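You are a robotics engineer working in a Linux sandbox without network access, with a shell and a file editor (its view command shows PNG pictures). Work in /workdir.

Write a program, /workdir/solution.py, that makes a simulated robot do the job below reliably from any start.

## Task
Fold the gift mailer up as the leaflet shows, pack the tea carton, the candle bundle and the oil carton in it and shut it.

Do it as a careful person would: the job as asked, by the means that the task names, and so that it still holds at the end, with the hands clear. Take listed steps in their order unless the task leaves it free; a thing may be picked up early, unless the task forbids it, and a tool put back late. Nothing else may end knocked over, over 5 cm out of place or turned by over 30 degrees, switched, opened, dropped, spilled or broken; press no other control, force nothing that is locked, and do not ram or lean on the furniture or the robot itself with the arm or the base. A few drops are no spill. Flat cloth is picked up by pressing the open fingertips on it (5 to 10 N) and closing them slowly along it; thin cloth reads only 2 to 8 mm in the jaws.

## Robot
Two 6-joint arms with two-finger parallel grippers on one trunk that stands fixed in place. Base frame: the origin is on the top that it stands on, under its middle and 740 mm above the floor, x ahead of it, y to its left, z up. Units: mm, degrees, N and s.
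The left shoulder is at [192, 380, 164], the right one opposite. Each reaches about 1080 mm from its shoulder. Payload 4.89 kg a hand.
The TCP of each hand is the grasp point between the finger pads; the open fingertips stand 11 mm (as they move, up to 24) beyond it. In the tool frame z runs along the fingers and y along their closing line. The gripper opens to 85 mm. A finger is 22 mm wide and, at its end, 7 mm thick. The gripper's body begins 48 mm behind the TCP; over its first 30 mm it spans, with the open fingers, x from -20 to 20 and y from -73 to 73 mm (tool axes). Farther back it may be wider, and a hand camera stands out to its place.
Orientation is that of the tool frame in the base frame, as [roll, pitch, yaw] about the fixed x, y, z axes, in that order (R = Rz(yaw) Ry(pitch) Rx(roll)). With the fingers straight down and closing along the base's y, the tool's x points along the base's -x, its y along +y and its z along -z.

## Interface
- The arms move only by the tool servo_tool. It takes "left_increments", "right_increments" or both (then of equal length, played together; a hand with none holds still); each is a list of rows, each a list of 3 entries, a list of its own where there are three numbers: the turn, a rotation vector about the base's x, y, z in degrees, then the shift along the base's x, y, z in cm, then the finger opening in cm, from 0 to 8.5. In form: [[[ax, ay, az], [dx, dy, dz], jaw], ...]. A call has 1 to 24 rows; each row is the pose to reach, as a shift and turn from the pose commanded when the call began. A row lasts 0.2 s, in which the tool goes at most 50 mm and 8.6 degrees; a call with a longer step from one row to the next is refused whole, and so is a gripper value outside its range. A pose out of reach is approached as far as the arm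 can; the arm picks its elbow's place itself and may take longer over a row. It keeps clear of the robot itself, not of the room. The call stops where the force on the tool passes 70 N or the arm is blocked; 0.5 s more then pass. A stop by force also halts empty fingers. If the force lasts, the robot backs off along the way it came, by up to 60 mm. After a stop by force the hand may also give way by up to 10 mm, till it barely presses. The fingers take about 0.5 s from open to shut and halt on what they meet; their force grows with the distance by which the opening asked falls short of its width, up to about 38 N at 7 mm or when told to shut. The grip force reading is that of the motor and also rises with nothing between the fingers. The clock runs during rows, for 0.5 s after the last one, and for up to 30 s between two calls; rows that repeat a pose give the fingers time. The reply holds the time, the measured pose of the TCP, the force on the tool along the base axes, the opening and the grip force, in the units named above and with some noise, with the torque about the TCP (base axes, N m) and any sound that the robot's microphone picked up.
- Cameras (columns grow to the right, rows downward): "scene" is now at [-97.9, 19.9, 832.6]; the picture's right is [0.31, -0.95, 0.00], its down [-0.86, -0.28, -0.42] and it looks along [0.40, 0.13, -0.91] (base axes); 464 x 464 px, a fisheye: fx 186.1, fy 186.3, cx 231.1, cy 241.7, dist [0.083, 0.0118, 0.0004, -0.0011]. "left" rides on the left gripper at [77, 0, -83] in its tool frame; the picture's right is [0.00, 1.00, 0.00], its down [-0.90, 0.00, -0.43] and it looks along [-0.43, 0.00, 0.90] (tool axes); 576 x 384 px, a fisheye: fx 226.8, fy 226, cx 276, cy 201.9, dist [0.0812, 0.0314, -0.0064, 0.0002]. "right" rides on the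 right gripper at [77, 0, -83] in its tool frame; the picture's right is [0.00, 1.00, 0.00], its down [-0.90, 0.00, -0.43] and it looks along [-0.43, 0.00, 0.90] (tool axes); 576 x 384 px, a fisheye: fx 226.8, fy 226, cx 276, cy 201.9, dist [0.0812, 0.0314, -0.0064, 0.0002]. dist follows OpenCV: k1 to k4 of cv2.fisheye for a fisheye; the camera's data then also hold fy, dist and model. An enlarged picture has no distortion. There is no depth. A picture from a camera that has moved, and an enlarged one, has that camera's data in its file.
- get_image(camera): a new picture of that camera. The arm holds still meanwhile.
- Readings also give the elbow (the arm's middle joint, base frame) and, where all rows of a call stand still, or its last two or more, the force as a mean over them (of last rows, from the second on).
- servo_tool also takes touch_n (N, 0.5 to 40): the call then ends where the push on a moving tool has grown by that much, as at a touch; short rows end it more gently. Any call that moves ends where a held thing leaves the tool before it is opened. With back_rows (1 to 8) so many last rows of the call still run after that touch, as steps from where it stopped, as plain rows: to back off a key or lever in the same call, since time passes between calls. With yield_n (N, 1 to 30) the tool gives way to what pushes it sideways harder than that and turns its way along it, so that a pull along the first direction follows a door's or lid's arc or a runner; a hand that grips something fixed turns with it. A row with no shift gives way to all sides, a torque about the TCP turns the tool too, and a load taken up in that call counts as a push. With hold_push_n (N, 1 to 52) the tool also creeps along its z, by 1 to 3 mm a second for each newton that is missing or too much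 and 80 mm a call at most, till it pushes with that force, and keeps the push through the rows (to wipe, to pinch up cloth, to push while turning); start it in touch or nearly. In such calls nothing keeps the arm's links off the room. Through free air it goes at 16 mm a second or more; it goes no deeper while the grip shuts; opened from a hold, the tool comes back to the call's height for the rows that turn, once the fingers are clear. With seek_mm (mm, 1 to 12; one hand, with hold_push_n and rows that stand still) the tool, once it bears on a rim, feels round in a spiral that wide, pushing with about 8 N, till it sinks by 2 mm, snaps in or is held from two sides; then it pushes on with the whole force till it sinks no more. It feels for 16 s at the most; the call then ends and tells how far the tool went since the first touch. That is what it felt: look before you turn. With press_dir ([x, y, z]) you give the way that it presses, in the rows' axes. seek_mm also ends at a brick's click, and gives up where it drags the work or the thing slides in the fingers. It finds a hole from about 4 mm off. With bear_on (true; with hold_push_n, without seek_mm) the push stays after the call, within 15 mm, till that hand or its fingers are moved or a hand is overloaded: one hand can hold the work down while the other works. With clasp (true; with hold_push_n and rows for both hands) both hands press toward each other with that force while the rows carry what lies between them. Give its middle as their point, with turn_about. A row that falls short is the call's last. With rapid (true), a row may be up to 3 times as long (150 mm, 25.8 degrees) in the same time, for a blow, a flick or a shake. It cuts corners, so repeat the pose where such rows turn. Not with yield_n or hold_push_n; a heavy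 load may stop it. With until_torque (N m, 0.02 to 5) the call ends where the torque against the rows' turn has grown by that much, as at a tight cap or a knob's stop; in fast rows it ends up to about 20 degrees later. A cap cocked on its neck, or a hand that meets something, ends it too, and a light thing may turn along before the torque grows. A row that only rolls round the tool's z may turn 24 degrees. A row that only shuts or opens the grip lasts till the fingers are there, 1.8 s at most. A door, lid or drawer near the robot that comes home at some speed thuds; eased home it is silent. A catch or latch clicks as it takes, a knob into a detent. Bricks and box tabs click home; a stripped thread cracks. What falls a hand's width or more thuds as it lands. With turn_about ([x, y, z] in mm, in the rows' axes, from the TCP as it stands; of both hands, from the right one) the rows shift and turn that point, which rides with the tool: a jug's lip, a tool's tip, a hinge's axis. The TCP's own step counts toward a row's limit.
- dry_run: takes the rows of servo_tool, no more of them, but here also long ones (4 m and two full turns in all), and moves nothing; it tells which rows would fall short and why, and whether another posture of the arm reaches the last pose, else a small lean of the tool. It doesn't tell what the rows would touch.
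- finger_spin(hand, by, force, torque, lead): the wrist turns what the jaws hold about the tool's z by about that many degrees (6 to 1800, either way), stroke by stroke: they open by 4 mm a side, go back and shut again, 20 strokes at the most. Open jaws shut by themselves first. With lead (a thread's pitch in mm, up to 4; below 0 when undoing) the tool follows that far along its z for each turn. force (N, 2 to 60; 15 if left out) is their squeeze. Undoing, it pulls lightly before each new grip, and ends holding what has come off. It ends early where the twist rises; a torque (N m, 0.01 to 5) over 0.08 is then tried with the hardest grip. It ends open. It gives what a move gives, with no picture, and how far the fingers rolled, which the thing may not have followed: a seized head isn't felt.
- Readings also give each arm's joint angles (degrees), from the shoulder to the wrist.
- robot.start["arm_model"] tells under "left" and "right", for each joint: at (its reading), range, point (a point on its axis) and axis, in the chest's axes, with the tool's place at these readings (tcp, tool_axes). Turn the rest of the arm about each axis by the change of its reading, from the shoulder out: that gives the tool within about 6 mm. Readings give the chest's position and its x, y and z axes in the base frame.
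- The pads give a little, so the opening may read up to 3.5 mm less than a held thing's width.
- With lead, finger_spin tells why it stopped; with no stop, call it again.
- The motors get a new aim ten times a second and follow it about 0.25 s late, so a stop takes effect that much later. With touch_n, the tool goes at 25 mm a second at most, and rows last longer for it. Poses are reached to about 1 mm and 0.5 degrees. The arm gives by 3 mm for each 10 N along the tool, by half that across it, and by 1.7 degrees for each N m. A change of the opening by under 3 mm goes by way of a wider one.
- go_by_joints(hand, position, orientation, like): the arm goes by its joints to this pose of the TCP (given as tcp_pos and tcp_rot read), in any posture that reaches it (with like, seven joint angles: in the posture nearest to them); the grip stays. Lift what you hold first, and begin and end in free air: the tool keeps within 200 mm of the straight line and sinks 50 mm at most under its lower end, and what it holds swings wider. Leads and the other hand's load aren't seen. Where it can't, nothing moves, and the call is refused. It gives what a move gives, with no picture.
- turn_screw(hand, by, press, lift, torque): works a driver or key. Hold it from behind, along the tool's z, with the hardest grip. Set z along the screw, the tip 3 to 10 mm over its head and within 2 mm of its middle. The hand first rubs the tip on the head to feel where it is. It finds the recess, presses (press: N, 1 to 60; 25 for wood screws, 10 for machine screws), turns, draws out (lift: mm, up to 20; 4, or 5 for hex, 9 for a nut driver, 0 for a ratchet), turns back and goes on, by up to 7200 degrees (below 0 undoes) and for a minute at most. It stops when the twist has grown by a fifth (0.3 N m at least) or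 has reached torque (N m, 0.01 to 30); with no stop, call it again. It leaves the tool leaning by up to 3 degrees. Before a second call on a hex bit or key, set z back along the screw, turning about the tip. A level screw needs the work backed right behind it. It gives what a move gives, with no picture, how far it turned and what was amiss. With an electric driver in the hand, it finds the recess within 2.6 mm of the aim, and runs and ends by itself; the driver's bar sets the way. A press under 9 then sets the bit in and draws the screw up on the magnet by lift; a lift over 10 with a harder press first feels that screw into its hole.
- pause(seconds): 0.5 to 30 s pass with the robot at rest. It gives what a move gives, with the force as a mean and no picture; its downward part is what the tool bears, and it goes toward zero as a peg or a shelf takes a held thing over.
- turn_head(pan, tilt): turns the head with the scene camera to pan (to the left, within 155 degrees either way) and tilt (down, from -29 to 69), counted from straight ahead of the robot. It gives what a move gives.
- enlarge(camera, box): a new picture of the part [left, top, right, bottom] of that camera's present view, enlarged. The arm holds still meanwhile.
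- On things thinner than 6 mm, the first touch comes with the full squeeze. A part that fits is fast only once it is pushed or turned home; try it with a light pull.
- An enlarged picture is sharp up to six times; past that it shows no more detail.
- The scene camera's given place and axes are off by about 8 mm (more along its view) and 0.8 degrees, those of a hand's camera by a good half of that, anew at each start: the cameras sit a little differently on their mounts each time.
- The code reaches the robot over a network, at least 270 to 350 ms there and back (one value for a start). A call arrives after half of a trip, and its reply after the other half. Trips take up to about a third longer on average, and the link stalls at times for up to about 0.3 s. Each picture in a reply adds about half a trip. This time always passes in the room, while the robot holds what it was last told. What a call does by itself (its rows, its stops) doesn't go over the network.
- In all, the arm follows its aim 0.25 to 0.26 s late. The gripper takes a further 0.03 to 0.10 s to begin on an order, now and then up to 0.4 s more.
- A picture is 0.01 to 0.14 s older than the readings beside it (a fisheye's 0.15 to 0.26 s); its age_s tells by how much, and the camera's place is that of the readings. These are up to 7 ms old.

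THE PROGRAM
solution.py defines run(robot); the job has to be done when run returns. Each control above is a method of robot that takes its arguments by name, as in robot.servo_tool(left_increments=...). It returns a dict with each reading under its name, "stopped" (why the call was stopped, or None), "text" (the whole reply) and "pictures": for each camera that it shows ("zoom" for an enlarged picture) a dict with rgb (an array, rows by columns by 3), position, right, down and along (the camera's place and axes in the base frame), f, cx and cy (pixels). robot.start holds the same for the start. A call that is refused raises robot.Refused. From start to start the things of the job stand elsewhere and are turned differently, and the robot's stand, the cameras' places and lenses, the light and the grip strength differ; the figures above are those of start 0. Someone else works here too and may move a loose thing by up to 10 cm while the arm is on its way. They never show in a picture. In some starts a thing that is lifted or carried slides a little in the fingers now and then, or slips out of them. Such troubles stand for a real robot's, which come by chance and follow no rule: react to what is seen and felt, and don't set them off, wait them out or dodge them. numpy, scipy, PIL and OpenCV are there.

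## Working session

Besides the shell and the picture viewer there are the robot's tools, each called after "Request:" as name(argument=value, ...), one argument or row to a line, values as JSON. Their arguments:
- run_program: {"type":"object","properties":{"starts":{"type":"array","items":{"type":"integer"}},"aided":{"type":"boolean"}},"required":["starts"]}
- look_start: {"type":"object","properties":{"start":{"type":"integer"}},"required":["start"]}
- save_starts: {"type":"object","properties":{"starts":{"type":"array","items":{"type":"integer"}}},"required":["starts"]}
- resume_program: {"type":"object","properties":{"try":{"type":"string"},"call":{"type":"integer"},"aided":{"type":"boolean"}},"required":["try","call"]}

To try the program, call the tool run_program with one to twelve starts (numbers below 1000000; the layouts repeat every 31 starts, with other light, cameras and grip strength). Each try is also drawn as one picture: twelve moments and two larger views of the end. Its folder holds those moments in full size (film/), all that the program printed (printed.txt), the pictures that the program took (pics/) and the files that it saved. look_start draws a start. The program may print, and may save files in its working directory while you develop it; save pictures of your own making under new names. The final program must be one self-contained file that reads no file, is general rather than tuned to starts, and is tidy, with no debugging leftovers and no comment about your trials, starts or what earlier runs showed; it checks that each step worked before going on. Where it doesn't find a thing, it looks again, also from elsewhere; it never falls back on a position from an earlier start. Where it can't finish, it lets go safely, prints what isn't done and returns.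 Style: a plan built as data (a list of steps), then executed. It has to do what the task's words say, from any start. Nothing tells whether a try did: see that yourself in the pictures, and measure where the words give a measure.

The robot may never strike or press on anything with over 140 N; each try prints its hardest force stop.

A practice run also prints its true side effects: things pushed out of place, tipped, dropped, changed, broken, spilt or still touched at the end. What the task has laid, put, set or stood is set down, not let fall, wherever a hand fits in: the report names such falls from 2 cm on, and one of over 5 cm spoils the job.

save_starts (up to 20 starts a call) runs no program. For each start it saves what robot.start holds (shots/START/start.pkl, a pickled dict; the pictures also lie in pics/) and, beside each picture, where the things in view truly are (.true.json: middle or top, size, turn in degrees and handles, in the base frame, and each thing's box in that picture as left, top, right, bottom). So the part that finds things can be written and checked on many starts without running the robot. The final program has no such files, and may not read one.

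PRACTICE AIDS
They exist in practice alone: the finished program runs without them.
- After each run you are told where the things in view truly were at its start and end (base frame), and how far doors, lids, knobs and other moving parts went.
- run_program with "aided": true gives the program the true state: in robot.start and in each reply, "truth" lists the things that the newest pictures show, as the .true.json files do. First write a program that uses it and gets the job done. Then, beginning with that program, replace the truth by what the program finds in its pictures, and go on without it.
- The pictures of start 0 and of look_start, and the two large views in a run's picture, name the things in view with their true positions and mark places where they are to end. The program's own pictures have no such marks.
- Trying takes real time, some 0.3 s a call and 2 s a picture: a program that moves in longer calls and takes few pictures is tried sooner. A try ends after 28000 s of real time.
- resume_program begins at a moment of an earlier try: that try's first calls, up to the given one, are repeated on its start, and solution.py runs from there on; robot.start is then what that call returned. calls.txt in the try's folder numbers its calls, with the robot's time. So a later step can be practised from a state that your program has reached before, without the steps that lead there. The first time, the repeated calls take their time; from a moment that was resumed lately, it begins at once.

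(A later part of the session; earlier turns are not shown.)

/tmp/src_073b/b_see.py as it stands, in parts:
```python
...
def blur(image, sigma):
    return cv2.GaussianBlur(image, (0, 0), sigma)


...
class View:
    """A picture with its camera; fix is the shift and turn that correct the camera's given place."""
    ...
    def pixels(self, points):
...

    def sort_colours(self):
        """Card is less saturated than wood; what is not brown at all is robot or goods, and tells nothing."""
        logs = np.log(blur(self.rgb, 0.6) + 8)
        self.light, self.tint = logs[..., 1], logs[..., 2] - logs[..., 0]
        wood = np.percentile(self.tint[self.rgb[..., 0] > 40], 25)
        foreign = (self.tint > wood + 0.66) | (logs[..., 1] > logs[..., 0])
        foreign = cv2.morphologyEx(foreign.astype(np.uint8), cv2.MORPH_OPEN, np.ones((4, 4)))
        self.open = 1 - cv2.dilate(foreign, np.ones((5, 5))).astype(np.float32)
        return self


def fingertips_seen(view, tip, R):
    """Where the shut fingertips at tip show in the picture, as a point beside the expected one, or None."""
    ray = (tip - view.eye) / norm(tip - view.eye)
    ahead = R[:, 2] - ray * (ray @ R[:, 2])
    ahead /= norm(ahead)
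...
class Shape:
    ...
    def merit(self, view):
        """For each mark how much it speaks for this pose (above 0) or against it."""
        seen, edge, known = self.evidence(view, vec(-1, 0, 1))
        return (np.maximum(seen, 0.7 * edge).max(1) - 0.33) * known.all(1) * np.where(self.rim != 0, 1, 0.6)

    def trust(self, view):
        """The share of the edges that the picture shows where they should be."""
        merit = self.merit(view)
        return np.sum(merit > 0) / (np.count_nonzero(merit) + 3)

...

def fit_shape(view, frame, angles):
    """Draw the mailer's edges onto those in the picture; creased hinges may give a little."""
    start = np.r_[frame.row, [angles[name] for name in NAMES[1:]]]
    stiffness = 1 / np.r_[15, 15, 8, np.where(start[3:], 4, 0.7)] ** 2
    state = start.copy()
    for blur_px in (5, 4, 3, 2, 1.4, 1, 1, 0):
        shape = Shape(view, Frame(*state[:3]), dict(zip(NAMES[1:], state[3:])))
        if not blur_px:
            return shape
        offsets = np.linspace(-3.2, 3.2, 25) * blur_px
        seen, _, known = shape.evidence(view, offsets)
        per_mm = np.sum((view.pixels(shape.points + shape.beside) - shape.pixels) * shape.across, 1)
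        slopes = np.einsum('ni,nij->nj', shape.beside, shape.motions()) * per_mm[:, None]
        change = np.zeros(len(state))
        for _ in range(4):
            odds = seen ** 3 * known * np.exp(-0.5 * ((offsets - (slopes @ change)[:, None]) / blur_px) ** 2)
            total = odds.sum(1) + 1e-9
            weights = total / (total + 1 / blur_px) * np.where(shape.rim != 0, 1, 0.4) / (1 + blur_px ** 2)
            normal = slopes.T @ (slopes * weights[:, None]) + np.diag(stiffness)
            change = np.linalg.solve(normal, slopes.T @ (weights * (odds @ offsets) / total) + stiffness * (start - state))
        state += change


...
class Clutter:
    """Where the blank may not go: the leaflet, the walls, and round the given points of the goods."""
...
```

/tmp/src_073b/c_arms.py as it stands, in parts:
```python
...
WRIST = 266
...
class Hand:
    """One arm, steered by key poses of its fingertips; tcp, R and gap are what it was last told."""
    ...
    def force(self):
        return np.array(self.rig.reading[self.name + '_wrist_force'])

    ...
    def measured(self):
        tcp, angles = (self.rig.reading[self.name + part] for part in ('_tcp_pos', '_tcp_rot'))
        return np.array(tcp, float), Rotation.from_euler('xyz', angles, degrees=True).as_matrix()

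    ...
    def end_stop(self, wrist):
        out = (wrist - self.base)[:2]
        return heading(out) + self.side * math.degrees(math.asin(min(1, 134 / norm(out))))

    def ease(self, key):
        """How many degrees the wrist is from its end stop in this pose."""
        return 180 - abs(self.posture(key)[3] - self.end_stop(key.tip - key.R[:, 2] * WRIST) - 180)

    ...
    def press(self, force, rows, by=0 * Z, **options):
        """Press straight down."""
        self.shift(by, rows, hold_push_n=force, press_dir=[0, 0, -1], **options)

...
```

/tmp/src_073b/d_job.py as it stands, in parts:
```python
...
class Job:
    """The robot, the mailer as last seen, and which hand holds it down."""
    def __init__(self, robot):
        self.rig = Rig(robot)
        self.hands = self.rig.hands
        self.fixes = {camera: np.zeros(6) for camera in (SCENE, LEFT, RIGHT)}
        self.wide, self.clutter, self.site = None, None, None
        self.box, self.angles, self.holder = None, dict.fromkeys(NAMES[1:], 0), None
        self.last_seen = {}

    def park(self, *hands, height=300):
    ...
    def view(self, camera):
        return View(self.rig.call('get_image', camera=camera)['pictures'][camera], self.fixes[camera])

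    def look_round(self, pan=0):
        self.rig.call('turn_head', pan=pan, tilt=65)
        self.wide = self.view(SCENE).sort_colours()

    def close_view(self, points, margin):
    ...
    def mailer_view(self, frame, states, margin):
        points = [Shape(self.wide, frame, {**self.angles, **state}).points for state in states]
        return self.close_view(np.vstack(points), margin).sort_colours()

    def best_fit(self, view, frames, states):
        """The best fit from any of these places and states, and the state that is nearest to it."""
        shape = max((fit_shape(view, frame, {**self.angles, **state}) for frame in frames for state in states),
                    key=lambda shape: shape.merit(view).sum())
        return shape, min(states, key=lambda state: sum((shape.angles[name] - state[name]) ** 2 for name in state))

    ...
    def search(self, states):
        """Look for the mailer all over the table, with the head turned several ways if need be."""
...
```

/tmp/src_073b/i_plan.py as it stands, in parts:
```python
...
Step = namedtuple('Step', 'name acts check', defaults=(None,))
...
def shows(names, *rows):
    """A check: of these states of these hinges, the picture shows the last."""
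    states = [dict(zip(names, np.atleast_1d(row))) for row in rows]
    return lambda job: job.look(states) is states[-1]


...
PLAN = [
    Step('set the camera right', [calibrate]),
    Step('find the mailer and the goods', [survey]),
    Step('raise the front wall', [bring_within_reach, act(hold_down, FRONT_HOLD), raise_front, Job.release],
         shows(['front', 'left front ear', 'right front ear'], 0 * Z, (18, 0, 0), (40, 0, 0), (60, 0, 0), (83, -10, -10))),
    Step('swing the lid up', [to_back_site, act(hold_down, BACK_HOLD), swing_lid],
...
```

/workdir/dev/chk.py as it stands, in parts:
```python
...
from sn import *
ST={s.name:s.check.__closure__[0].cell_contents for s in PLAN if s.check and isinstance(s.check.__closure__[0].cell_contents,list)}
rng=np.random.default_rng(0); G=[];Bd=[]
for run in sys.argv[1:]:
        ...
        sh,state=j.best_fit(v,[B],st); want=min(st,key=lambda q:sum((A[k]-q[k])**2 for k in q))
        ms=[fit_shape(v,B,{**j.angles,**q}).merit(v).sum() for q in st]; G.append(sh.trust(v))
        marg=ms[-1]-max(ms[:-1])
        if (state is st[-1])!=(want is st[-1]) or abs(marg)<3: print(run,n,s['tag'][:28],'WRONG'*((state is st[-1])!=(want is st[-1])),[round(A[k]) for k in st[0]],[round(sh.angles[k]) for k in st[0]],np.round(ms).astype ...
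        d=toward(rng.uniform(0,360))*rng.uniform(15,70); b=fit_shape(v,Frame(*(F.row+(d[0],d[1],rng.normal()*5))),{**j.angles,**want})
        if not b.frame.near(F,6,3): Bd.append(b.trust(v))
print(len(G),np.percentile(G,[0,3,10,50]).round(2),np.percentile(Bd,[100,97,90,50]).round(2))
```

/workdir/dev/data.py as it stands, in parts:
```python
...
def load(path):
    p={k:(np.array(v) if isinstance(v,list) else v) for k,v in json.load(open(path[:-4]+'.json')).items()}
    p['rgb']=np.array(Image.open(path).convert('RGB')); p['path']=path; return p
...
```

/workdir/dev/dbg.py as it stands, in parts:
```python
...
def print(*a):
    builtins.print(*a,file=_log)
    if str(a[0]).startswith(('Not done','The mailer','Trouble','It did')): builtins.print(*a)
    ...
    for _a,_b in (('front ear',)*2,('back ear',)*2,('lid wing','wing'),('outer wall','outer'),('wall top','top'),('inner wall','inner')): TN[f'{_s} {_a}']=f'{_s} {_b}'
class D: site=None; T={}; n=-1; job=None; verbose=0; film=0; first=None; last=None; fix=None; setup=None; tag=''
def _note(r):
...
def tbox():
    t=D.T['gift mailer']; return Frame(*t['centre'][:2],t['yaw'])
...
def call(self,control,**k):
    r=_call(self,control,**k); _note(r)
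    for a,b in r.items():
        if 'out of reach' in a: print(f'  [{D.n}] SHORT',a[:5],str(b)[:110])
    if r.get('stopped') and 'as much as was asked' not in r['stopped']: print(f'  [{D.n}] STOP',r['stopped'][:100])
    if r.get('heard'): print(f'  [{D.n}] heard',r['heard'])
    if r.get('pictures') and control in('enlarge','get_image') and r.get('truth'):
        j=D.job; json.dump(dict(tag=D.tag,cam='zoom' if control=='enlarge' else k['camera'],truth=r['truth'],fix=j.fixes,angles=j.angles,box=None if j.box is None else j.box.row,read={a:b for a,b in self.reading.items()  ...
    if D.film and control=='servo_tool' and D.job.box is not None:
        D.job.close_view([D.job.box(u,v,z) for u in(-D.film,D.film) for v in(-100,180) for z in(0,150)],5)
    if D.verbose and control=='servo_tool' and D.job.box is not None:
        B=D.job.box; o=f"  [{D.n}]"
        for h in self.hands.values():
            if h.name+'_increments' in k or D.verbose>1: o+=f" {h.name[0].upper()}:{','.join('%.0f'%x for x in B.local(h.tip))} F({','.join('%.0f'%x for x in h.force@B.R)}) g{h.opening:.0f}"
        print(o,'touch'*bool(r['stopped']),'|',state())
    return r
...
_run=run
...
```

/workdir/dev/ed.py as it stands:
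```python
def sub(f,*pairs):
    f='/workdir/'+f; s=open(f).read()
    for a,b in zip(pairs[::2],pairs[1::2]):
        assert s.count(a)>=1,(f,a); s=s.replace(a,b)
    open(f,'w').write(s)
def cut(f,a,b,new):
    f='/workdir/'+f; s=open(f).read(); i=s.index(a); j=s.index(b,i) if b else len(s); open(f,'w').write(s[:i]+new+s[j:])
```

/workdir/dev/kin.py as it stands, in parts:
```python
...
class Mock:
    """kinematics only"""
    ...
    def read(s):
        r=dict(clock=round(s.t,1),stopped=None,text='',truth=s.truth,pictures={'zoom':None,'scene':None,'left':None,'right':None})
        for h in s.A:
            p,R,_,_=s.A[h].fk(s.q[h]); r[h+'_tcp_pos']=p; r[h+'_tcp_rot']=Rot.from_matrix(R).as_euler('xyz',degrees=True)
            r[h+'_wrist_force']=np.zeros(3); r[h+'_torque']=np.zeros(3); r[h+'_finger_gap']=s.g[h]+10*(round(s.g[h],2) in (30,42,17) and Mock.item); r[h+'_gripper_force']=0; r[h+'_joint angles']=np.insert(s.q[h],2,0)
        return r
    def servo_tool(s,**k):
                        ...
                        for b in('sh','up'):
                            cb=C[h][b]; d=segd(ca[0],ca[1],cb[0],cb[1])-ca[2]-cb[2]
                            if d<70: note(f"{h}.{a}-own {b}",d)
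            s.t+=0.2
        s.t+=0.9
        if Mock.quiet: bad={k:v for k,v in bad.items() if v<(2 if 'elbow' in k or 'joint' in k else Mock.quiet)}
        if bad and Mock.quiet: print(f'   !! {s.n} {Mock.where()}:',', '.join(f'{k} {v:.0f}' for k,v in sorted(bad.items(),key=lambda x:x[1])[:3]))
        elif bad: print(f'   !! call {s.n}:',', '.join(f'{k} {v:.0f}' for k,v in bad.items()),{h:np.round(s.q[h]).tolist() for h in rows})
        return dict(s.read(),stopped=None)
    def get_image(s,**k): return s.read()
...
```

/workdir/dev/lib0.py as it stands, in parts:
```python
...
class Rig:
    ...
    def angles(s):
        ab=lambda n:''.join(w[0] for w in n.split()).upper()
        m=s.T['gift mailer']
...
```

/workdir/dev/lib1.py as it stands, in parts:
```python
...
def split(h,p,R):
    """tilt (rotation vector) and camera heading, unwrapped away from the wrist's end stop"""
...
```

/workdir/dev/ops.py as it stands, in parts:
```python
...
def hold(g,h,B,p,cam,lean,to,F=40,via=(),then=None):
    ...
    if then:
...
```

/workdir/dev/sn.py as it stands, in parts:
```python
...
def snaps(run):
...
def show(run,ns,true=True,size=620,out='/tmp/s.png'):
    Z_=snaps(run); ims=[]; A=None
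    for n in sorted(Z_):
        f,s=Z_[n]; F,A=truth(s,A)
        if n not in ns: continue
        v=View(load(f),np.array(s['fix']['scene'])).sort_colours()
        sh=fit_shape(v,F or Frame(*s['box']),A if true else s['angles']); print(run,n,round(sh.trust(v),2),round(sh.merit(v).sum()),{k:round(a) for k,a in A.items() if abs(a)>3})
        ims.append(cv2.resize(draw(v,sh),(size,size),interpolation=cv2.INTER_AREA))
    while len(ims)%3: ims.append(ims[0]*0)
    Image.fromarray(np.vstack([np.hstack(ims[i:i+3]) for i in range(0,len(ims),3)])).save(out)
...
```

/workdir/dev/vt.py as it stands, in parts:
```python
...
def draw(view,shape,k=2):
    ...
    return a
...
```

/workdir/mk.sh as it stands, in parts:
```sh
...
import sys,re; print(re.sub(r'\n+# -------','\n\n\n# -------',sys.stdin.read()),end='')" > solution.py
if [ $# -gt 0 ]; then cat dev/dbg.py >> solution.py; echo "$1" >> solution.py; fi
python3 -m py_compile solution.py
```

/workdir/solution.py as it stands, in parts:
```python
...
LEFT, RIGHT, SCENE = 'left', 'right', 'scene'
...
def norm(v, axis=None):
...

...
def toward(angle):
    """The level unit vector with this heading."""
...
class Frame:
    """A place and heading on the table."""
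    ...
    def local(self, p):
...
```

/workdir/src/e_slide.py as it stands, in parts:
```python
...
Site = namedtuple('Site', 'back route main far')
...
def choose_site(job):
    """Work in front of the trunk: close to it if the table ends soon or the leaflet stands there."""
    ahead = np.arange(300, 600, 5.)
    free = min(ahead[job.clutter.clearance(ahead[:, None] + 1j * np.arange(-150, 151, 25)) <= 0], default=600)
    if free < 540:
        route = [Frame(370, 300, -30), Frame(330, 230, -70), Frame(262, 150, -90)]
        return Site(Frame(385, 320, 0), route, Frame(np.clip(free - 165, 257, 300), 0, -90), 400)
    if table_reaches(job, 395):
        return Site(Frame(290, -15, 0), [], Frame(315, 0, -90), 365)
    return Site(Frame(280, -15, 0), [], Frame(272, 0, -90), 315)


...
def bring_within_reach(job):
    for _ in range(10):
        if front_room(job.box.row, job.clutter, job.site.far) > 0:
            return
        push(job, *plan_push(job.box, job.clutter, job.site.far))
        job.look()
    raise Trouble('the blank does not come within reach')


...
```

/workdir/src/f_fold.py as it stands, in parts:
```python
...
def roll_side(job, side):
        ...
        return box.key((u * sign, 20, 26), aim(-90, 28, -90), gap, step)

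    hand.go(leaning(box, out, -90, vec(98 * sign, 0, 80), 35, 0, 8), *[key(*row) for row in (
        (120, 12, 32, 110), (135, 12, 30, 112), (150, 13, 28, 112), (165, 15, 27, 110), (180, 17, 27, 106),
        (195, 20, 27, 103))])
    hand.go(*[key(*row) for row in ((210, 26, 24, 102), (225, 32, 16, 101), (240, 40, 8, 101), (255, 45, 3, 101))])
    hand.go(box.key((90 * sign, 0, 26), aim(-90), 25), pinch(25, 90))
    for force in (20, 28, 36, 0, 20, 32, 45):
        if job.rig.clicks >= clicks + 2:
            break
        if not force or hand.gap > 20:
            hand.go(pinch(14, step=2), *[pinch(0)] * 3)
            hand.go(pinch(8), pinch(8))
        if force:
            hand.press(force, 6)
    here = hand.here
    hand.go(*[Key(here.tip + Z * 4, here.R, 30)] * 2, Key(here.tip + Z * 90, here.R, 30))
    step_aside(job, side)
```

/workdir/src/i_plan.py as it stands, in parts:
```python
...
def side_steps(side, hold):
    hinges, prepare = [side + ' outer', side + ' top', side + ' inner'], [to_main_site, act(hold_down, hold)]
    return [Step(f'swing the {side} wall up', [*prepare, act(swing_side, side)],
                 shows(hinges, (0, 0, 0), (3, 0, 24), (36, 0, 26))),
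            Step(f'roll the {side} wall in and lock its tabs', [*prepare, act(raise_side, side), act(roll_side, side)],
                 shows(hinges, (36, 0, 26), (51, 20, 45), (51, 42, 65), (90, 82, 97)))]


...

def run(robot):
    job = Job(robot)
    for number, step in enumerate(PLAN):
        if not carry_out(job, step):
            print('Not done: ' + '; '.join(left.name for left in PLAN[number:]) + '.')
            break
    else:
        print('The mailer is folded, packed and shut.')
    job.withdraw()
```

View /tmp/s.png

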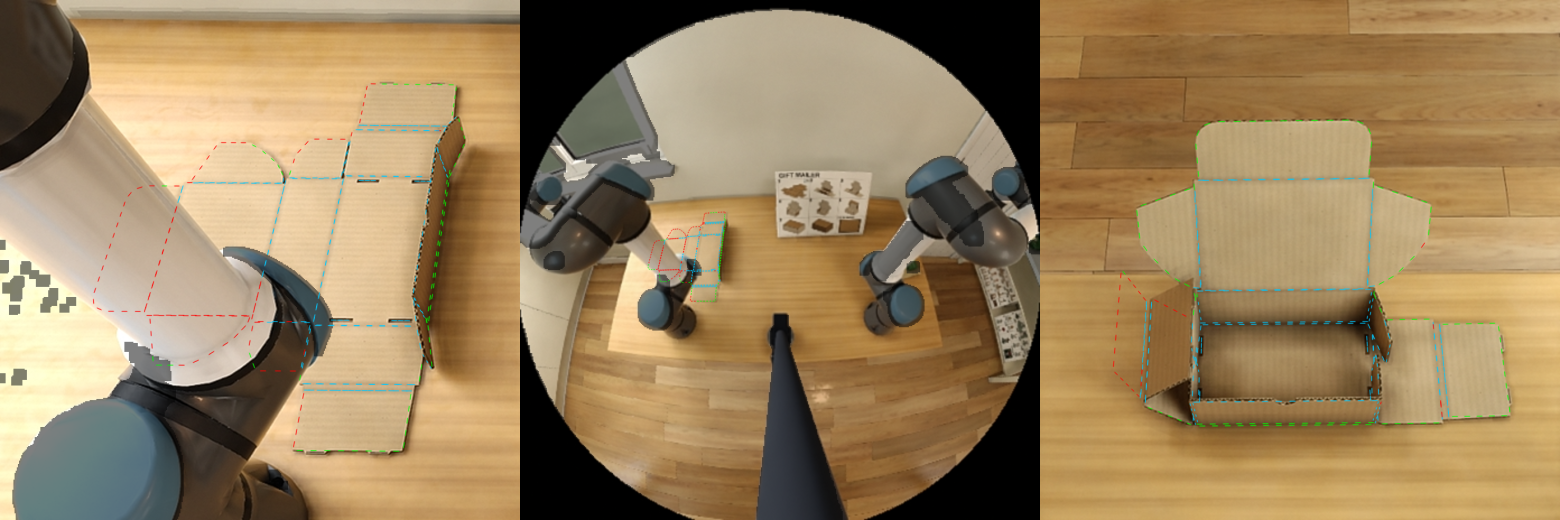

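```bash
cd /workdir; for d in runs/073_* runs/074_start{47,60,61,48,46,32,34}; do echo $d $(grep -E "heard|ok roll" $d/log.txt | sed 's/heard //; s/t=[0-9]* ok roll the//; s/wall in.*//' | tr -d '\n' | tr -s ' '); done; python3 - <<'E'
import json,glob
for f in sorted(glob.glob('/workdir/runs/074_start32/snap_3[1-4]*.json')):
    s=json.load(open(f)); print(f[-8:-5],s['cam'],[(t['centre'],t['yaw'],t['tilt']) for t in s['truth'] if t['name']=='oil carton'],s['read']['left_tcp_pos'],s['read']['left_tcp_rot'])
E
sed -n '319,332p' runs/074_start32/calls.txt | tr '\n' ';'
```

```text
runs/073_start0 [212] click, click[215] left [244] click, click[247] right
runs/073_start17 [212] click, click[215] left [244] click, click[247] right
runs/073_start27 [234] click, click[237] left [269] click, click[272] right
runs/073_start9 [230] click, click[233] left [262] click, click[265] right
runs/074_start47 [330] click, click[333] left [362] click, click[365] right
runs/074_start60 [295] left [324] click, click[328] right
runs/074_start61 [202] click, click[205] left [234] click, click[238] right
runs/074_start48 [214] click, click[217] left [246] click, click[249] right
runs/074_start46 [233] click, click[236] left [265] click, click[268] right
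runs/074_start32 [230] click, click[233] left [263] click, click[266] right
runs/074_start34 [219] click, click[222] left [253] click, click[256] right
311 zoom [([91.0, 677.0, 20.0], -86.0, 0)] [313.2, 188.8, 141.7] [-160.3, 0.0, 88.7]
318 zoom [([91.0, 677.0, 20.0], -86.0, 0)] [324.2, 233.5, 215.2] [-173.3, 6.9, 134.4]
319 zoom [([91.0, 677.0, 20.0], -86.0, 0)] [324.2, 233.5, 215.2] [-173.3, 6.9, 134.4]
322 left [([91.0, 677.0, 20.0], -86.0, 0)] [91.3, 695.0, 144.0] [180.0, -7.3, -85.9]
330 zoom [([10.0, 706.0, 20.0], -90.0, 0)] [350.0, 788.9, 324.1] [179.9, -0.3, 179.8]
331 zoom [([10.0, 706.0, 20.0], -90.0, 0)] [350.0, 788.9, 324.1] [179.9, -0.3, 179.8]
334 left [([10.0, 706.0, 20.0], -90.0, 0)] [92.2, 694.6, 141.5] [179.9, -7.9, -86.8]
337 left [([10.0, 706.0, 20.0], -90.0, 0)] [12.3, 706.9, 146.1] [179.8, -0.1, -91.2]
343 zoom [([309.0, 191.0, 121.0], 179.0, 19)] [308.5, 197.7, 141.9] [-161.2, -0.1, 179.2]
319 807.2 s enlarge;320 812.6 s servo_tool;321 814.0 s pause;322 814.3 s get_image;323 815.8 s servo_tool;324 819.7 s servo_tool;325 822.2 s servo_tool;326 823.7 s servo_tool;327 826.8 s servo_tool;328 830.9 s servo_tool;329 836.1 s servo_tool;330 836.5 s enlarge;331 837.1 s enlarge;332 841.1 s servo_tool;
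```

```bash
cd /workdir; python3 - <<'E'
exec(open('dev/ed.py').read())
sub('src/b_see.py',
"""        self.open = 1 - cv2.dilate(foreign, np.ones((5, 5))).astype(np.float32)
        return self
""","""        self.open = 1 - cv2.dilate(foreign, np.ones((5, 5))).astype(np.float32)
        for point in hiding:
            ray = (point - self.eye) @ self.axes
            if ray[2] > 0.3 * norm(ray):
                cv2.circle(self.open, np.rint(self.pixels(point)).astype(int).tolist(),
                           int(58 * self.picture['f'] / norm(ray)), 0, -1)
        return self
""",
"""    def sort_colours(self):
        \"\"\"Card is less saturated than wood; what is not brown at all is robot or goods, and tells nothing.\"\"\"
""","""    def sort_colours(self, hiding=()):
        \"\"\"Card is less saturated than wood. What is not brown, or lies behind these points of the arms, tells nothing.\"\"\"
""")
sub('src/c_arms.py',
"""    def ease(self, key):""","""    def links(self):
        \"\"\"Points along the upper arm and the forearm.\"\"\"
        tcp, R = self.measured()
        wrist, elbow = tcp - R[:, 2] * (WRIST - 24), np.array(self.rig.reading[self.name + '_elbow'])
        along = self.end_stop(wrist)
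        aside = toward(along - 90 * self.side) * 130
        return np.vstack([np.linspace(self.base + Z * 164, elbow, 16) + aside,
                          np.linspace(elbow, wrist - aside - toward(along) * 100, 16)])

    def ease(self, key):""")
sub('src/d_job.py',
"        self.wide = self.view(SCENE).sort_colours()\n","        self.wide = self.view(SCENE).sort_colours(self.arms())\n",
"    def look_round(self, pan=0):","""    def arms(self):
        return np.vstack([hand.links() for hand in self.hands.values()])

    def look_round(self, pan=0):""",
"margin).sort_colours()","margin).sort_colours(self.arms())",
"        self.last_seen = {}\n","        self.last_seen, self.locked = {}, set()\n")
sub('src/e_slide.py',"    for _ in range(10):\n        if front_room","    for _ in range(14):\n        if front_room")
sub('src/f_fold.py',"""        if force:
            hand.press(force, 6)
    here = hand.here
""","""        if force:
            hand.press(force, 6)
        if job.rig.clicks > clicks:
            job.locked.add(side)
    here = hand.here
""","""        if job.rig.clicks >= clicks + 2:
            break
        if not force or""","""        if not force or""",
"""            job.locked.add(side)
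""","""            job.locked.add(side)
        if job.rig.clicks >= clicks + 2:
            break
""")
sub('src/i_plan.py',"""                 shows(hinges, (36, 0, 26), (51, 20, 45), (51, 42, 65), (90, 82, 97)))]
""","""                 lambda job: rolled(job) and side in job.locked)]
""","""    return [Step(f'swing""","""    rolled = shows(hinges, (36, 0, 26), (51, 20, 45), (51, 42, 65), (50, 90, 34), (25, 54, 33), (90, 82, 97))
    return [Step(f'swing""")
sub('dev/dbg.py',"print(f'  [{D.n}] STOP',r['stopped'][:100])","print(f'  [{D.n}] STOP',r['stopped'][:60].replace('stopped in ',''),*([f\"{h.name[0]}{D.job.box.local(h.tip).round().astype(int).tolist()}F{(h.force@D.job.box.R).round().astype(int).tolist()}\" for h in self.hands.values()] if D.job.box and 'limit' in r['stopped'] else []))",
"if 'tcp' in a or 'gap' in a}","if 'tcp' in a or 'gap' in a or 'elbow' in a}")
cut('dev/dbg.py',"def run(robot):\n    names",None,'''def run(robot):
    names=[s.name for s in PLAN]; idx=lambda w:[i for i,n in enumerate(names) if w in n][0]
    Q=min(D.res,key=lambda q:abs(q['t']-robot.start['clock'])) if D.res and robot.start['clock']>0 else None
    if Q and Q['last'] or D.last: del PLAN[idx(Q and Q['last'] or D.last)+1:]
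    if Q:
        done=PLAN[:idx(Q['first'])]
        def resume(job):
            job.fixes={c:np.array(f) for c,f in Q['fix'].items()}; job.wide=job.view(SCENE).sort_colours(job.arms()); job.box=tbox()
            for s in done:
                c=s.check
                while c and c.__closure__:
                    c=[x.cell_contents for x in c.__closure__ if isinstance(x.cell_contents,list) or callable(x.cell_contents) and 'shows' in x.cell_contents.__qualname__]; c=c and c[0]
                    if isinstance(c,list): job.angles.update(c[-1] if c else {}); break
                if 'roll' in s.name: job.locked.add(s.name.split()[2])
            job.last_seen={n:Frame(*r) for n,r in Q['goods'].items()}
            for h in job.hands.values():
                if h.gap<1.5: h.gap=0
            job.clutter=Clutter(job.wide,[]); job.site=eval(Q['site'])
            if Q['holder']: hold=eval(Q['holder']); job.holder=job.hands[hold.hand],hold
        PLAN[:len(done)]=[Step('resume',[resume])]
    _run(robot)
''')
sub('dev/dbg.py',"class D: site=None;","class D: res=None;")
E
cat > dev/rs.py <<'E'
# rs.py 'settings' RUN:CALL:first[:last[:holder]] ...   builds a solution.py that can resume at these
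import sys,json,glob,re,subprocess
res=[]
for a in sys.argv[2:]:
    run,call,first,last,holder=(a.split(':')+['',''])[:5]; d='/workdir/runs/'+run; call=int(call)
    t=[float(l.split()[1]) for l in open(d+'/calls.txt') if l.split()[0]==str(call)][0]
    S=[json.load(open(f)) for f in sorted(glob.glob(d+'/snap_*.json')) if int(f[-8:-5])<=call] or [json.load(open(sorted(glob.glob(d+'/snap_*.json'))[0]))]
    goods={x['name']:[*x['centre'][:2],x['yaw']] for s in S for x in s['truth'] if x['name'] in('tea carton','candle bundle','oil carton')}
    m=re.search(r'goods \[ *([\d.]+)',open(d+'/log.txt').read()); x=float(m.group(1)) if m else float(open('/tmp/sitex').read())
    site='Site(Frame(290,-15,0),[],Frame(315,0,-90),365)' if x==315 else 'Site(Frame(280,-15,0),[],Frame(272,0,-90),315)' if x==272 else f'Site(Frame(385,320,0),[Frame(370,300,-30),Frame(330,230,-70),Frame(262,150,-90)],Frame({x},0,-90),400)'
    res.append(dict(t=t,first=first,last=last,holder=holder,fix=S[-1]['fix'],goods=goods,site=site))
subprocess.run(['/workdir/mk.sh',f'D.res={res!r}\n'+sys.argv[1]],check=True)
E
cat > /tmp/t.py <<'E'
import sys; sys.path.insert(0,'/workdir/dev')
from sn import *
ims=[]
for run,n in (('074_start53',168),('074_start37',121),('074_start55',None)):
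    Z_=snaps(run); n=n or [k for k in sorted(Z_) if Z_[k][1]['tag']=='swing the lid up' and Z_[k][1]['box'] and Z_[k][1]['box'][1]>300][0]
    f,s=Z_[n]; print(f,s['box'])
    class RG: reading={**s['read'],'left_elbow':None}
    from kin import Arm
    st=pickle.load(open('/workdir/shots/0/start.pkl','rb')); A=Arm('left'); h=Hand(RG,'left',1); q,e=A.ik(*h.measured(),np.array(st['left_joint angles'])[[0,1,3,4,5,6]]); P=A.fk(q)[2]
    q0=np.array(st['left_joint angles'])[[0,1,3,4,5,6]]; print(A.fk(q0)[2][2],st['left_elbow']); RG.reading['left_elbow']=P[2]
    v=View(load(f),np.array(s['fix']['scene'])).sort_colours(h.links()); sh=fit_shape(v,Frame(386,320,0),s['angles']); print(sh.trust(v),sh.frame.row)
    ims.append(cv2.resize(draw(v,sh),(450,450),interpolation=cv2.INTER_AREA))
Image.fromarray(np.hstack(ims)).save('/tmp/s.png')
E
cat dev/vt.py | head -30; python3 /tmp/t.py
```

```text
import sys; sys.path.insert(0,'/workdir/dev')
from data import *
exec(''.join(open(f).read() for f in sorted(glob.glob('/workdir/src/*.py'))))
TN={'front wall':'front','back wall':'back','tuck flap':'tuck','lid':'lid'}
for s in SIDES:
    for a,b in (('front ear',)*2,('back ear',)*2,('lid wing','wing'),('outer wall','outer'),('wall top','top'),('inner wall','inner')): TN[f'{s} {a}']=f'{s} {b}'
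def truth(s,prev=None):
    A=dict(prev or {n:0. for n in NAMES[1:]}); F=None; cs=[]
    for t in s['truth']:
        n=t['name'].replace('gift mailer ','')
        if n=='gift mailer': F=Frame(*t['centre'][:2],t['yaw'])
        if n in TN: A[TN[n]]=t['now']; cs.append((TN[n],t))
    if F is not None and cs:
        ys=[]
        for n,t in cs:
            if PANELS[n].parent=='floor' or n in('lid','tuck') or 'top' in n or 'inner' in n: ys.append(wrap(heading(t['axis'])-(PANELS[n].heading-90)-F.yaw))
        def res(x):
            pl=panel_places(Frame(*x),A); r=[x[:2]-F.c[:2],[(x[2]-F.yaw)]]
            for n,t in cs:
                R_,tt=pl[n]; P=PANELS[n]; d=R_.T@(np.array(t['pivot'])-tt); r.append([d@toward(P.heading)-P.hinge])
                if n in('front','back','lid','tuck'): r.append([d[0]])
                elif 'ear' not in n and 'wing' not in n: r.append([d[1]])
            return np.concatenate(r)
        F=Frame(*least_squares(res,F.row,loss='soft_l1').x)
    return F,A
def draw(view,shape,k=2):
    a=cv2.resize(view.picture['rgb'],None,fx=k,fy=k,interpolation=cv2.INTER_CUBIC); m=shape.merit(view)
    a[cv2.resize(view.open,None,fx=k,fy=k)<0.5]//=2
    for p,al,sh,rim,mm,sc in zip(shape.pixels,shape.along,shape.shown,shape.rim,m,shape.scale):
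        if sh:
/workdir/runs/074_start53/pics/203_zoom.png [385.0, 320.0, 0.0]Traceback (most recent call last):
  File "/tmp/t.py", line 9, in <module>
    st=pickle.load(open('/workdir/shots/0/start.pkl','rb')); A=Arm('left'); h=Hand(RG,'left',1); q,e=A.ik(*h.measured(),np.array(st['left_joint angles'])[[0,1,3,4,5,6]]); P=A.fk(q)[2]
       ^^^^^^
NameError: name 'pickle' is not defined. Did you mean: 'pick'? Or did you forget to import 'pickle'?
```

```bash
cd /workdir; ls runs/074_start53/pics/*.png | sed 's/.*\///; s/.png//' | tr '\n' ' '; echo; ls runs/074_start53/snap* | sed 's/.*_//; s/.json//' | tr '\n' ' '; echo;  grep -c -E "enlarge|get_image" runs/074_start53/calls.txt; grep -E "enlarge|get_image" runs/074_start53/calls.txt | awk '{printf $1" "}'
```

```text
000_left 000_right 000_scene 005_scene 009_zoom 010_left 011_zoom 012_right 016_zoom 017_left 018_zoom 019_right 023_zoom 024_left 025_zoom 029_zoom 030_zoom 034_scene 036_scene 037_zoom 039_zoom 041_right 044_right 048_scene 072_zoom 087_zoom 107_zoom 108_zoom 109_zoom 123_zoom 142_zoom 143_zoom 144_zoom 158_zoom 162_zoom 167_zoom 192_zoom 195_zoom 203_zoom 204_zoom 205_zoom 207_scene 208_zoom 209_zoom 210_zoom 211_zoom 212_zoom 213_zoom 215_scene 216_zoom 217_zoom 218_zoom 219_zoom 220_zoom 221_zoom 223_scene 224_zoom 225_zoom 226_zoom 227_zoom 228_zoom 229_zoom 231_scene 232_zoom 233_zoom 234_zoom 235_zoom 236_zoom 237_zoom 239_scene 240_zoom 241_zoom 242_zoom 243_zoom 244_zoom 245_zoom 247_scene 248_zoom 249_zoom 250_zoom 251_zoom 252_zoom 253_zoom 255_scene 256_zoom 257_zoom 258_zoom 259_zoom 260_zoom 261_zoom 263_scene 264_zoom 265_zoom 266_zoom 267_zoom 268_zoom 269_zoom 271_scene 272_zoom 273_zoom 274_zoom 275_zoom 276_zoom 277_zoom 
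004 007 008 009 010 013 014 015 016 019 020 021 024 025 028 030 031 032 034 036 039 057 069 085 086 087 099 115 116 117 129 132 137 158 161 168 169 170 172 173 174 175 176 177 178 180 181 182 183 184 185 186 188 189 190 191 192 193 194 196 197 198 199 200 201 202 204 205 206 207 208 209 210 212 213 214 215 216 217 218 220 221 222 223 224 225 226 228 229 230 231 232 233 234 236 237 238 239 240 241 242 
101
4 7 8 9 10 13 14 15 16 19 20 21 24 25 28 30 31 32 34 36 39 57 69 85 86 87 99 115 116 117 129 132 137 158 161 168 169 170 172 173 174 175 176 177 178 180 181 182 183 184 185 186 188 189 190 191 192 193 194 196 197 198 199 200 201 202 204 205 206 207 208 209 210 212 213 214 215 216 217 218 220 221 222 223 224 225 226 228 229 230 231 232 233 234 236 237 238 239 240 241 242 
```

```bash
cd /workdir; sed -i '1s/import sys;/import sys,pickle;/; s/074_start37.,121/074_start37'"'"',None/' /tmp/t.py; python3 /tmp/t.py
```

```text
/workdir/runs/074_start53/pics/203_zoom.png [385.0, 320.0, 0.0]
[ 47.36916003 354.32833687 583.75365102] [49.7, 356.2, 582.9]
0.8835820895522388 [3.85087321e+02 3.19485374e+02 1.06221627e-01]
/workdir/runs/074_start37/pics/145_zoom.png [385.0, 320.0, 0.0]
[ 47.36916003 354.32833687 583.75365102] [49.7, 356.2, 582.9]
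0.653968253968254 [385.49924615 334.03304684   0.51672777]
/workdir/runs/074_start55/pics/169_zoom.png [385.0, 320.0, 0.0]
[ 47.36916003 354.32833687 583.75365102] [49.7, 356.2, 582.9]
0.8967551622418879 [3.85959019e+02 3.23823002e+02 2.60695295e-01]
```

View /tmp/s.png

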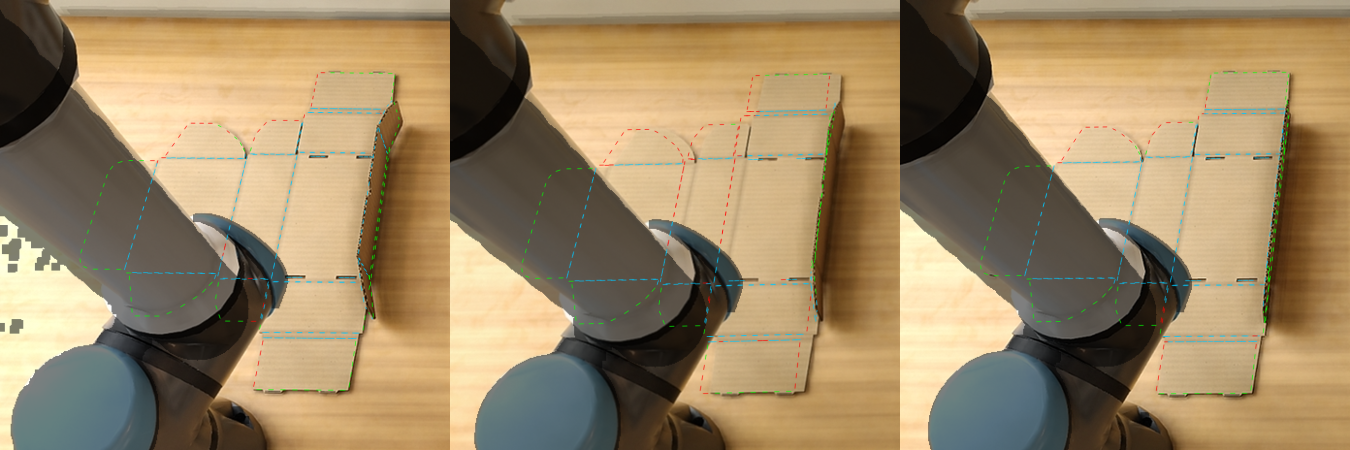

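```bash
cd /workdir; cat >> /tmp/t.py <<'E'
f,s=snaps('074_start37')[121]; print(f)
ims=[]
for f in ('runs/074_start37/pics/145_zoom.png','runs/074_start53/pics/203_zoom.png'):
    v=View(load('/workdir/'+f)).sort_colours(); L=np.log(blur(v.rgb,0.6)+8)
    n=lambda a,lo,hi:np.dstack([np.clip((a-lo)/(hi-lo)*255,0,255).astype(np.uint8)]*3)
    ims.append(np.hstack([v.picture['rgb'],n(v.tint,-0.9,-0.1),n(L[...,2]-L[...,1],-0.55,-0.05),n(v.light,4.9,5.6)])[40:400])
    print(v.rgb[85,250],v.rgb[120,280],v.rgb[150,190],v.rgb[150,215],v.rgb[380,240],v.rgb[380,280])
Image.fromarray(np.vstack(ims)).save('/tmp/s.png')
E
python3 /tmp/t.py | tail -3
```

```text
/workdir/runs/074_start37/pics/150_zoom.png
[218. 178. 116.] [232. 194. 143.] [226. 196. 152.] [215. 186. 141.] [60. 43. 26.] [208. 179. 134.]
[240. 200. 145.] [243. 204. 154.] [243. 214. 173.] [236. 207. 164.] [161. 125.  79.] [216. 187. 145.]
```

View /tmp/s.png

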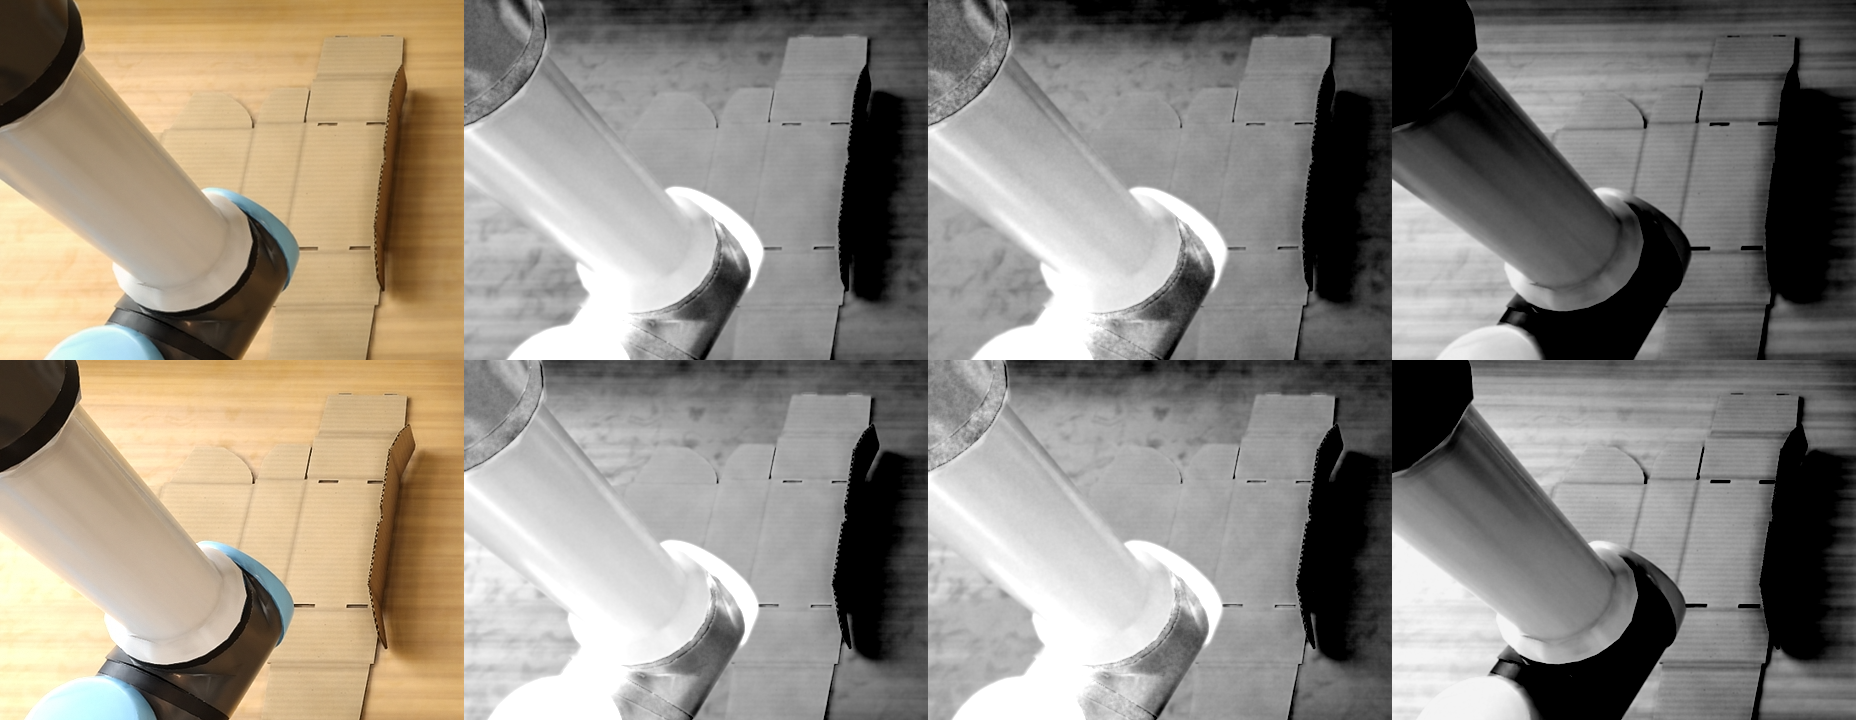

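```bash
cd /workdir; python3 - <<'E'
exec(open('dev/ed.py').read())
sub('src/b_see.py',"def fit_shape(view, frame, angles):","def fit_shape(view, frame, angles, first_blurs):",
"    for blur_px in (5, 4, 3, 2, 1.4, 1, 1, 0):","    for blur_px in (*first_blurs, 1.4, 1, 1, 0):")
sub('src/d_job.py',"""        shape = max((fit_shape(view, frame, {**self.angles, **state}) for frame in frames for state in states),
                    key=lambda shape: shape.merit(view).sum())
""","""        shape = max((fit_shape(view, frame, {**self.angles, **state}, blurs)
                     for frame in frames for state in states for blurs in ((5, 4, 3, 2), (2,))),
                    key=lambda shape: shape.merit(view).sum())
""")
sub('src/e_slide.py',"Frame(385, 320, 0)","Frame(388, 318, -20)","Frame(370, 300, -30), Frame(330","Frame(365, 292, -40), Frame(330")
sub('dev/rs.py',"Frame(385,320,0),[Frame(370,300,-30)","Frame(388,318,-20),[Frame(365,292,-40)")
sub('dev/sn.py',"else s['angles']);","else s['angles'],(3,2));")
sub('dev/chk.py',"ST={s.name:s.check.__closure__[0].cell_contents for s in PLAN if s.check and isinstance(s.check.__closure__[0].cell_contents,list)}",
"""def states_of(c):
    while c and c.__closure__:
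        c=[x.cell_contents for x in c.__closure__ if isinstance(x.cell_contents,list) or callable(x.cell_contents) and 'shows' in x.cell_contents.__qualname__]; c=c and c[0]
        if isinstance(c,list): return c
ST={s.name:states_of(s.check) for s in PLAN if states_of(s.check)}""",
"ms=[fit_shape(v,B,{**j.angles,**q}).merit(v).sum() for q in st]; G.append(sh.trust(v))","ms=[j.best_fit(v,[B],[q])[0].merit(v).sum() for q in st]; G.append(sh.trust(v)); E.append(abs(sh.frame.row-F.row))",
"b=fit_shape(v,Frame(*(F.row+(d[0],d[1],rng.normal()*5))),{**j.angles,**want})","b=j.best_fit(v,[Frame(*(F.row+(d[0],d[1],rng.normal()*5)))],[want])[0]",
"G=[];Bd=[]","G=[];Bd=[];E=[]","print(len(G),","print(np.percentile(E,[50,90,100],axis=0).round(1).tolist(),len(G),")
sub('../tmp/t.py',"sh=fit_shape(v,Frame(386,320,0),s['angles']);","j=Job.__new__(Job); j.angles=s['angles']; sh=j.best_fit(v,[Frame(385,320,0)],[{}])[0];")
E
python3 /tmp/t.py | head -9 | grep -v "^\[ 47"; time python3 dev/chk.py 074_start60 074_start46 2>&1 | tail -20; for s in 22 24 6; do echo == $s; Q=12 python3 mock.py $s 2>&1 | grep -v "elbow [012]$"; done
```

```text
/workdir/runs/074_start53/pics/203_zoom.png [385.0, 320.0, 0.0]
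0.8835820895522388 [3.85085341e+02 3.19484926e+02 1.06189050e-01]
/workdir/runs/074_start37/pics/145_zoom.png [385.0, 320.0, 0.0]
0.8892215568862275 [ 3.85236391e+02  3.19342902e+02 -7.88740516e-02]
/workdir/runs/074_start55/pics/169_zoom.png [385.0, 320.0, 0.0]
0.8967551622418879 [3.85956793e+02 3.23822883e+02 2.60212916e-01]
074_start60 200 swing the lid up  [31, 0, 17] [29, 8, 16] [57, 59, 112, 114]
074_start60 212 raise the back wall WRONG [31, 0, 17, 0, 0] [90, -35, 13, -40, -42] [57, 57, 58, 118]
074_start60 214 fold the right back ear in  [-39] [-12] [118, 119, 117, 117, 118]
074_start60 237 fold the right back ear in  [91] [85] [92, 91, 89, 91, 94]
074_start60 270 fold the left front ear in  [89] [83] [107, 110, 109, 108, 112]
074_start60 295 roll the left wall in and lo WRONG [40, 0, 26] [92, 84, 99] [115, 116, 110, 110, 109, 125]
074_start60 315 swing the right wall up WRONG [0, 0, 26] [40, 0, 25] [80, 80, 98]
074_start60 328 roll the right wall in and l WRONG [90, 0, 94] [89, 83, 97] [63, 65, 61, 57, 68, 88]
074_start60 416 fold the left wing in  [91] [90] [107, 109, 109, 110]
074_start46 97 raise the front wall WRONG [0, 0, 0] [83, -14, -13] [76, 77, 78, 79, 101]
074_start46 126 swing the lid up  [30, 0, 18] [29, 8, 16] [66, 67, 121, 122]
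074_start46 138 raise the back wall WRONG [30, 0, 18, 0, 0] [90, -35, 13, -42, -42] [67, 68, 70, 129]
074_start46 140 fold the right back ear in WRONG [0] [84] [124, 124, 123, 124, 125]
074_start46 163 fold the right back ear in  [93] [87] [100, 100, 98, 99, 101]
074_start46 171 fold the right front ear in  [88] [81] [93, 97, 95, 94, 99]
074_start46 196 fold the left front ear in  [90] [83] [112, 116, 115, 115, 118]
074_start46 236 roll the left wall in and lo WRONG [90, 0, 98] [90, 83, 97] [80, 83, 77, 76, 85, 101]
074_start46 258 swing the right wall up WRONG [0, 0, 28] [39, 0, 26] [84, 84, 104]
074_start46 268 roll the right wall in and l WRONG [90, 0, 98] [89, 84, 98] [69, 72, 67, 64, 74, 96]
[[0.4, 0.3, 0.1], [1.1, 1.0, 359.6], [6.6, 8.4, 360.6]] 79 [0.78 0.82 0.92 0.97] [0.89 0.87 0.68 0.51]
== 22
push right (137+171j) 147 320.0
push left (-60+311j) -90 64.0
push right (205-56j) 90 256.0
push right (-152-92j) 0 128.0
   !! 138 fold_ear: right.palm-leaflet 1
   !! 180 raise_side/square_walls: left.palm-leaflet 11
   !! 181 raise_side/square_walls: left.palm-leaflet 11
It did not work to roll the left wall in and lock its tabs.
   !! 200 raise_side/square_walls: left.palm-leaflet 11
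   !! 201 raise_side/square_walls: left.palm-leaflet 11
It did not work to roll the left wall in and lock its tabs.
   !! 220 raise_side/square_walls: left.palm-leaflet 11
   !! 221 raise_side/square_walls: left.palm-leaflet 11
It did not work to roll the left wall in and lock its tabs.
   !! 240 raise_side/square_walls: left.palm-leaflet 11
   !! 241 raise_side/square_walls: left.palm-leaflet 11
It did not work to roll the left wall in and lock its tabs.
Not done: roll the left wall in and lock its tabs; swing the right wall up; roll the right wall in and lock its tabs; pack the tea carton; pack the candle bundle; pack the oil carton; fold the right wing in; fold the left wing in; tuck the flap in and shut the lid.
t 760
== 24
push right (146+200j) 180 320.0
push right (70-128j) 90 288.0
push left (70-128j) 90 192.0
It did not work to roll the left wall in and lock its tabs.
It did not work to roll the left wall in and lock its tabs.
It did not work to roll the left wall in and lock its tabs.
It did not work to roll the left wall in and lock its tabs.
Not done: roll the left wall in and lock its tabs; swing the right wall up; roll the right wall in and lock its tabs; pack the tea carton; pack the candle bundle; pack the oil carton; fold the right wing in; fold the left wing in; tuck the flap in and shut the lid.
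t 732
== 6
push right (152+92j) 180 224.0
push right (205-56j) 90 256.0
push left (70-128j) 90 256.0
It did not work to roll the left wall in and lock its tabs.
It did not work to roll the left wall in and lock its tabs.
It did not work to roll the left wall in and lock its tabs.
It did not work to roll the left wall in and lock its tabs.
Not done: roll the left wall in and lock its tabs; swing the right wall up; roll the right wall in and lock its tabs; pack the tea carton; pack the candle bundle; pack the oil carton; fold the right wing in; fold the left wing in; tuck the flap in and shut the lid.
t 719
real	1m45.142s
user	1m45.068s
sys	0m0.147s
```

```bash
cd /workdir; python3 - <<'E'
exec(open('dev/ed.py').read())
sub('dev/kin.py',"        return dict(s.read(),stopped=None)","        return dict(s.read(),stopped=None,heard='click, click' if 'hold_push_n' in k and 'roll_side' in Mock.where() else None)")
E
python3 dev/rs.py 'D.verbose=2; D.film=200; TRIES=1' "074_start46:208:roll the left:roll the left:RIGHT_HOLD" "074_start60:282:roll the left:roll the left:RIGHT_HOLD"
```

```text
(no output)
```

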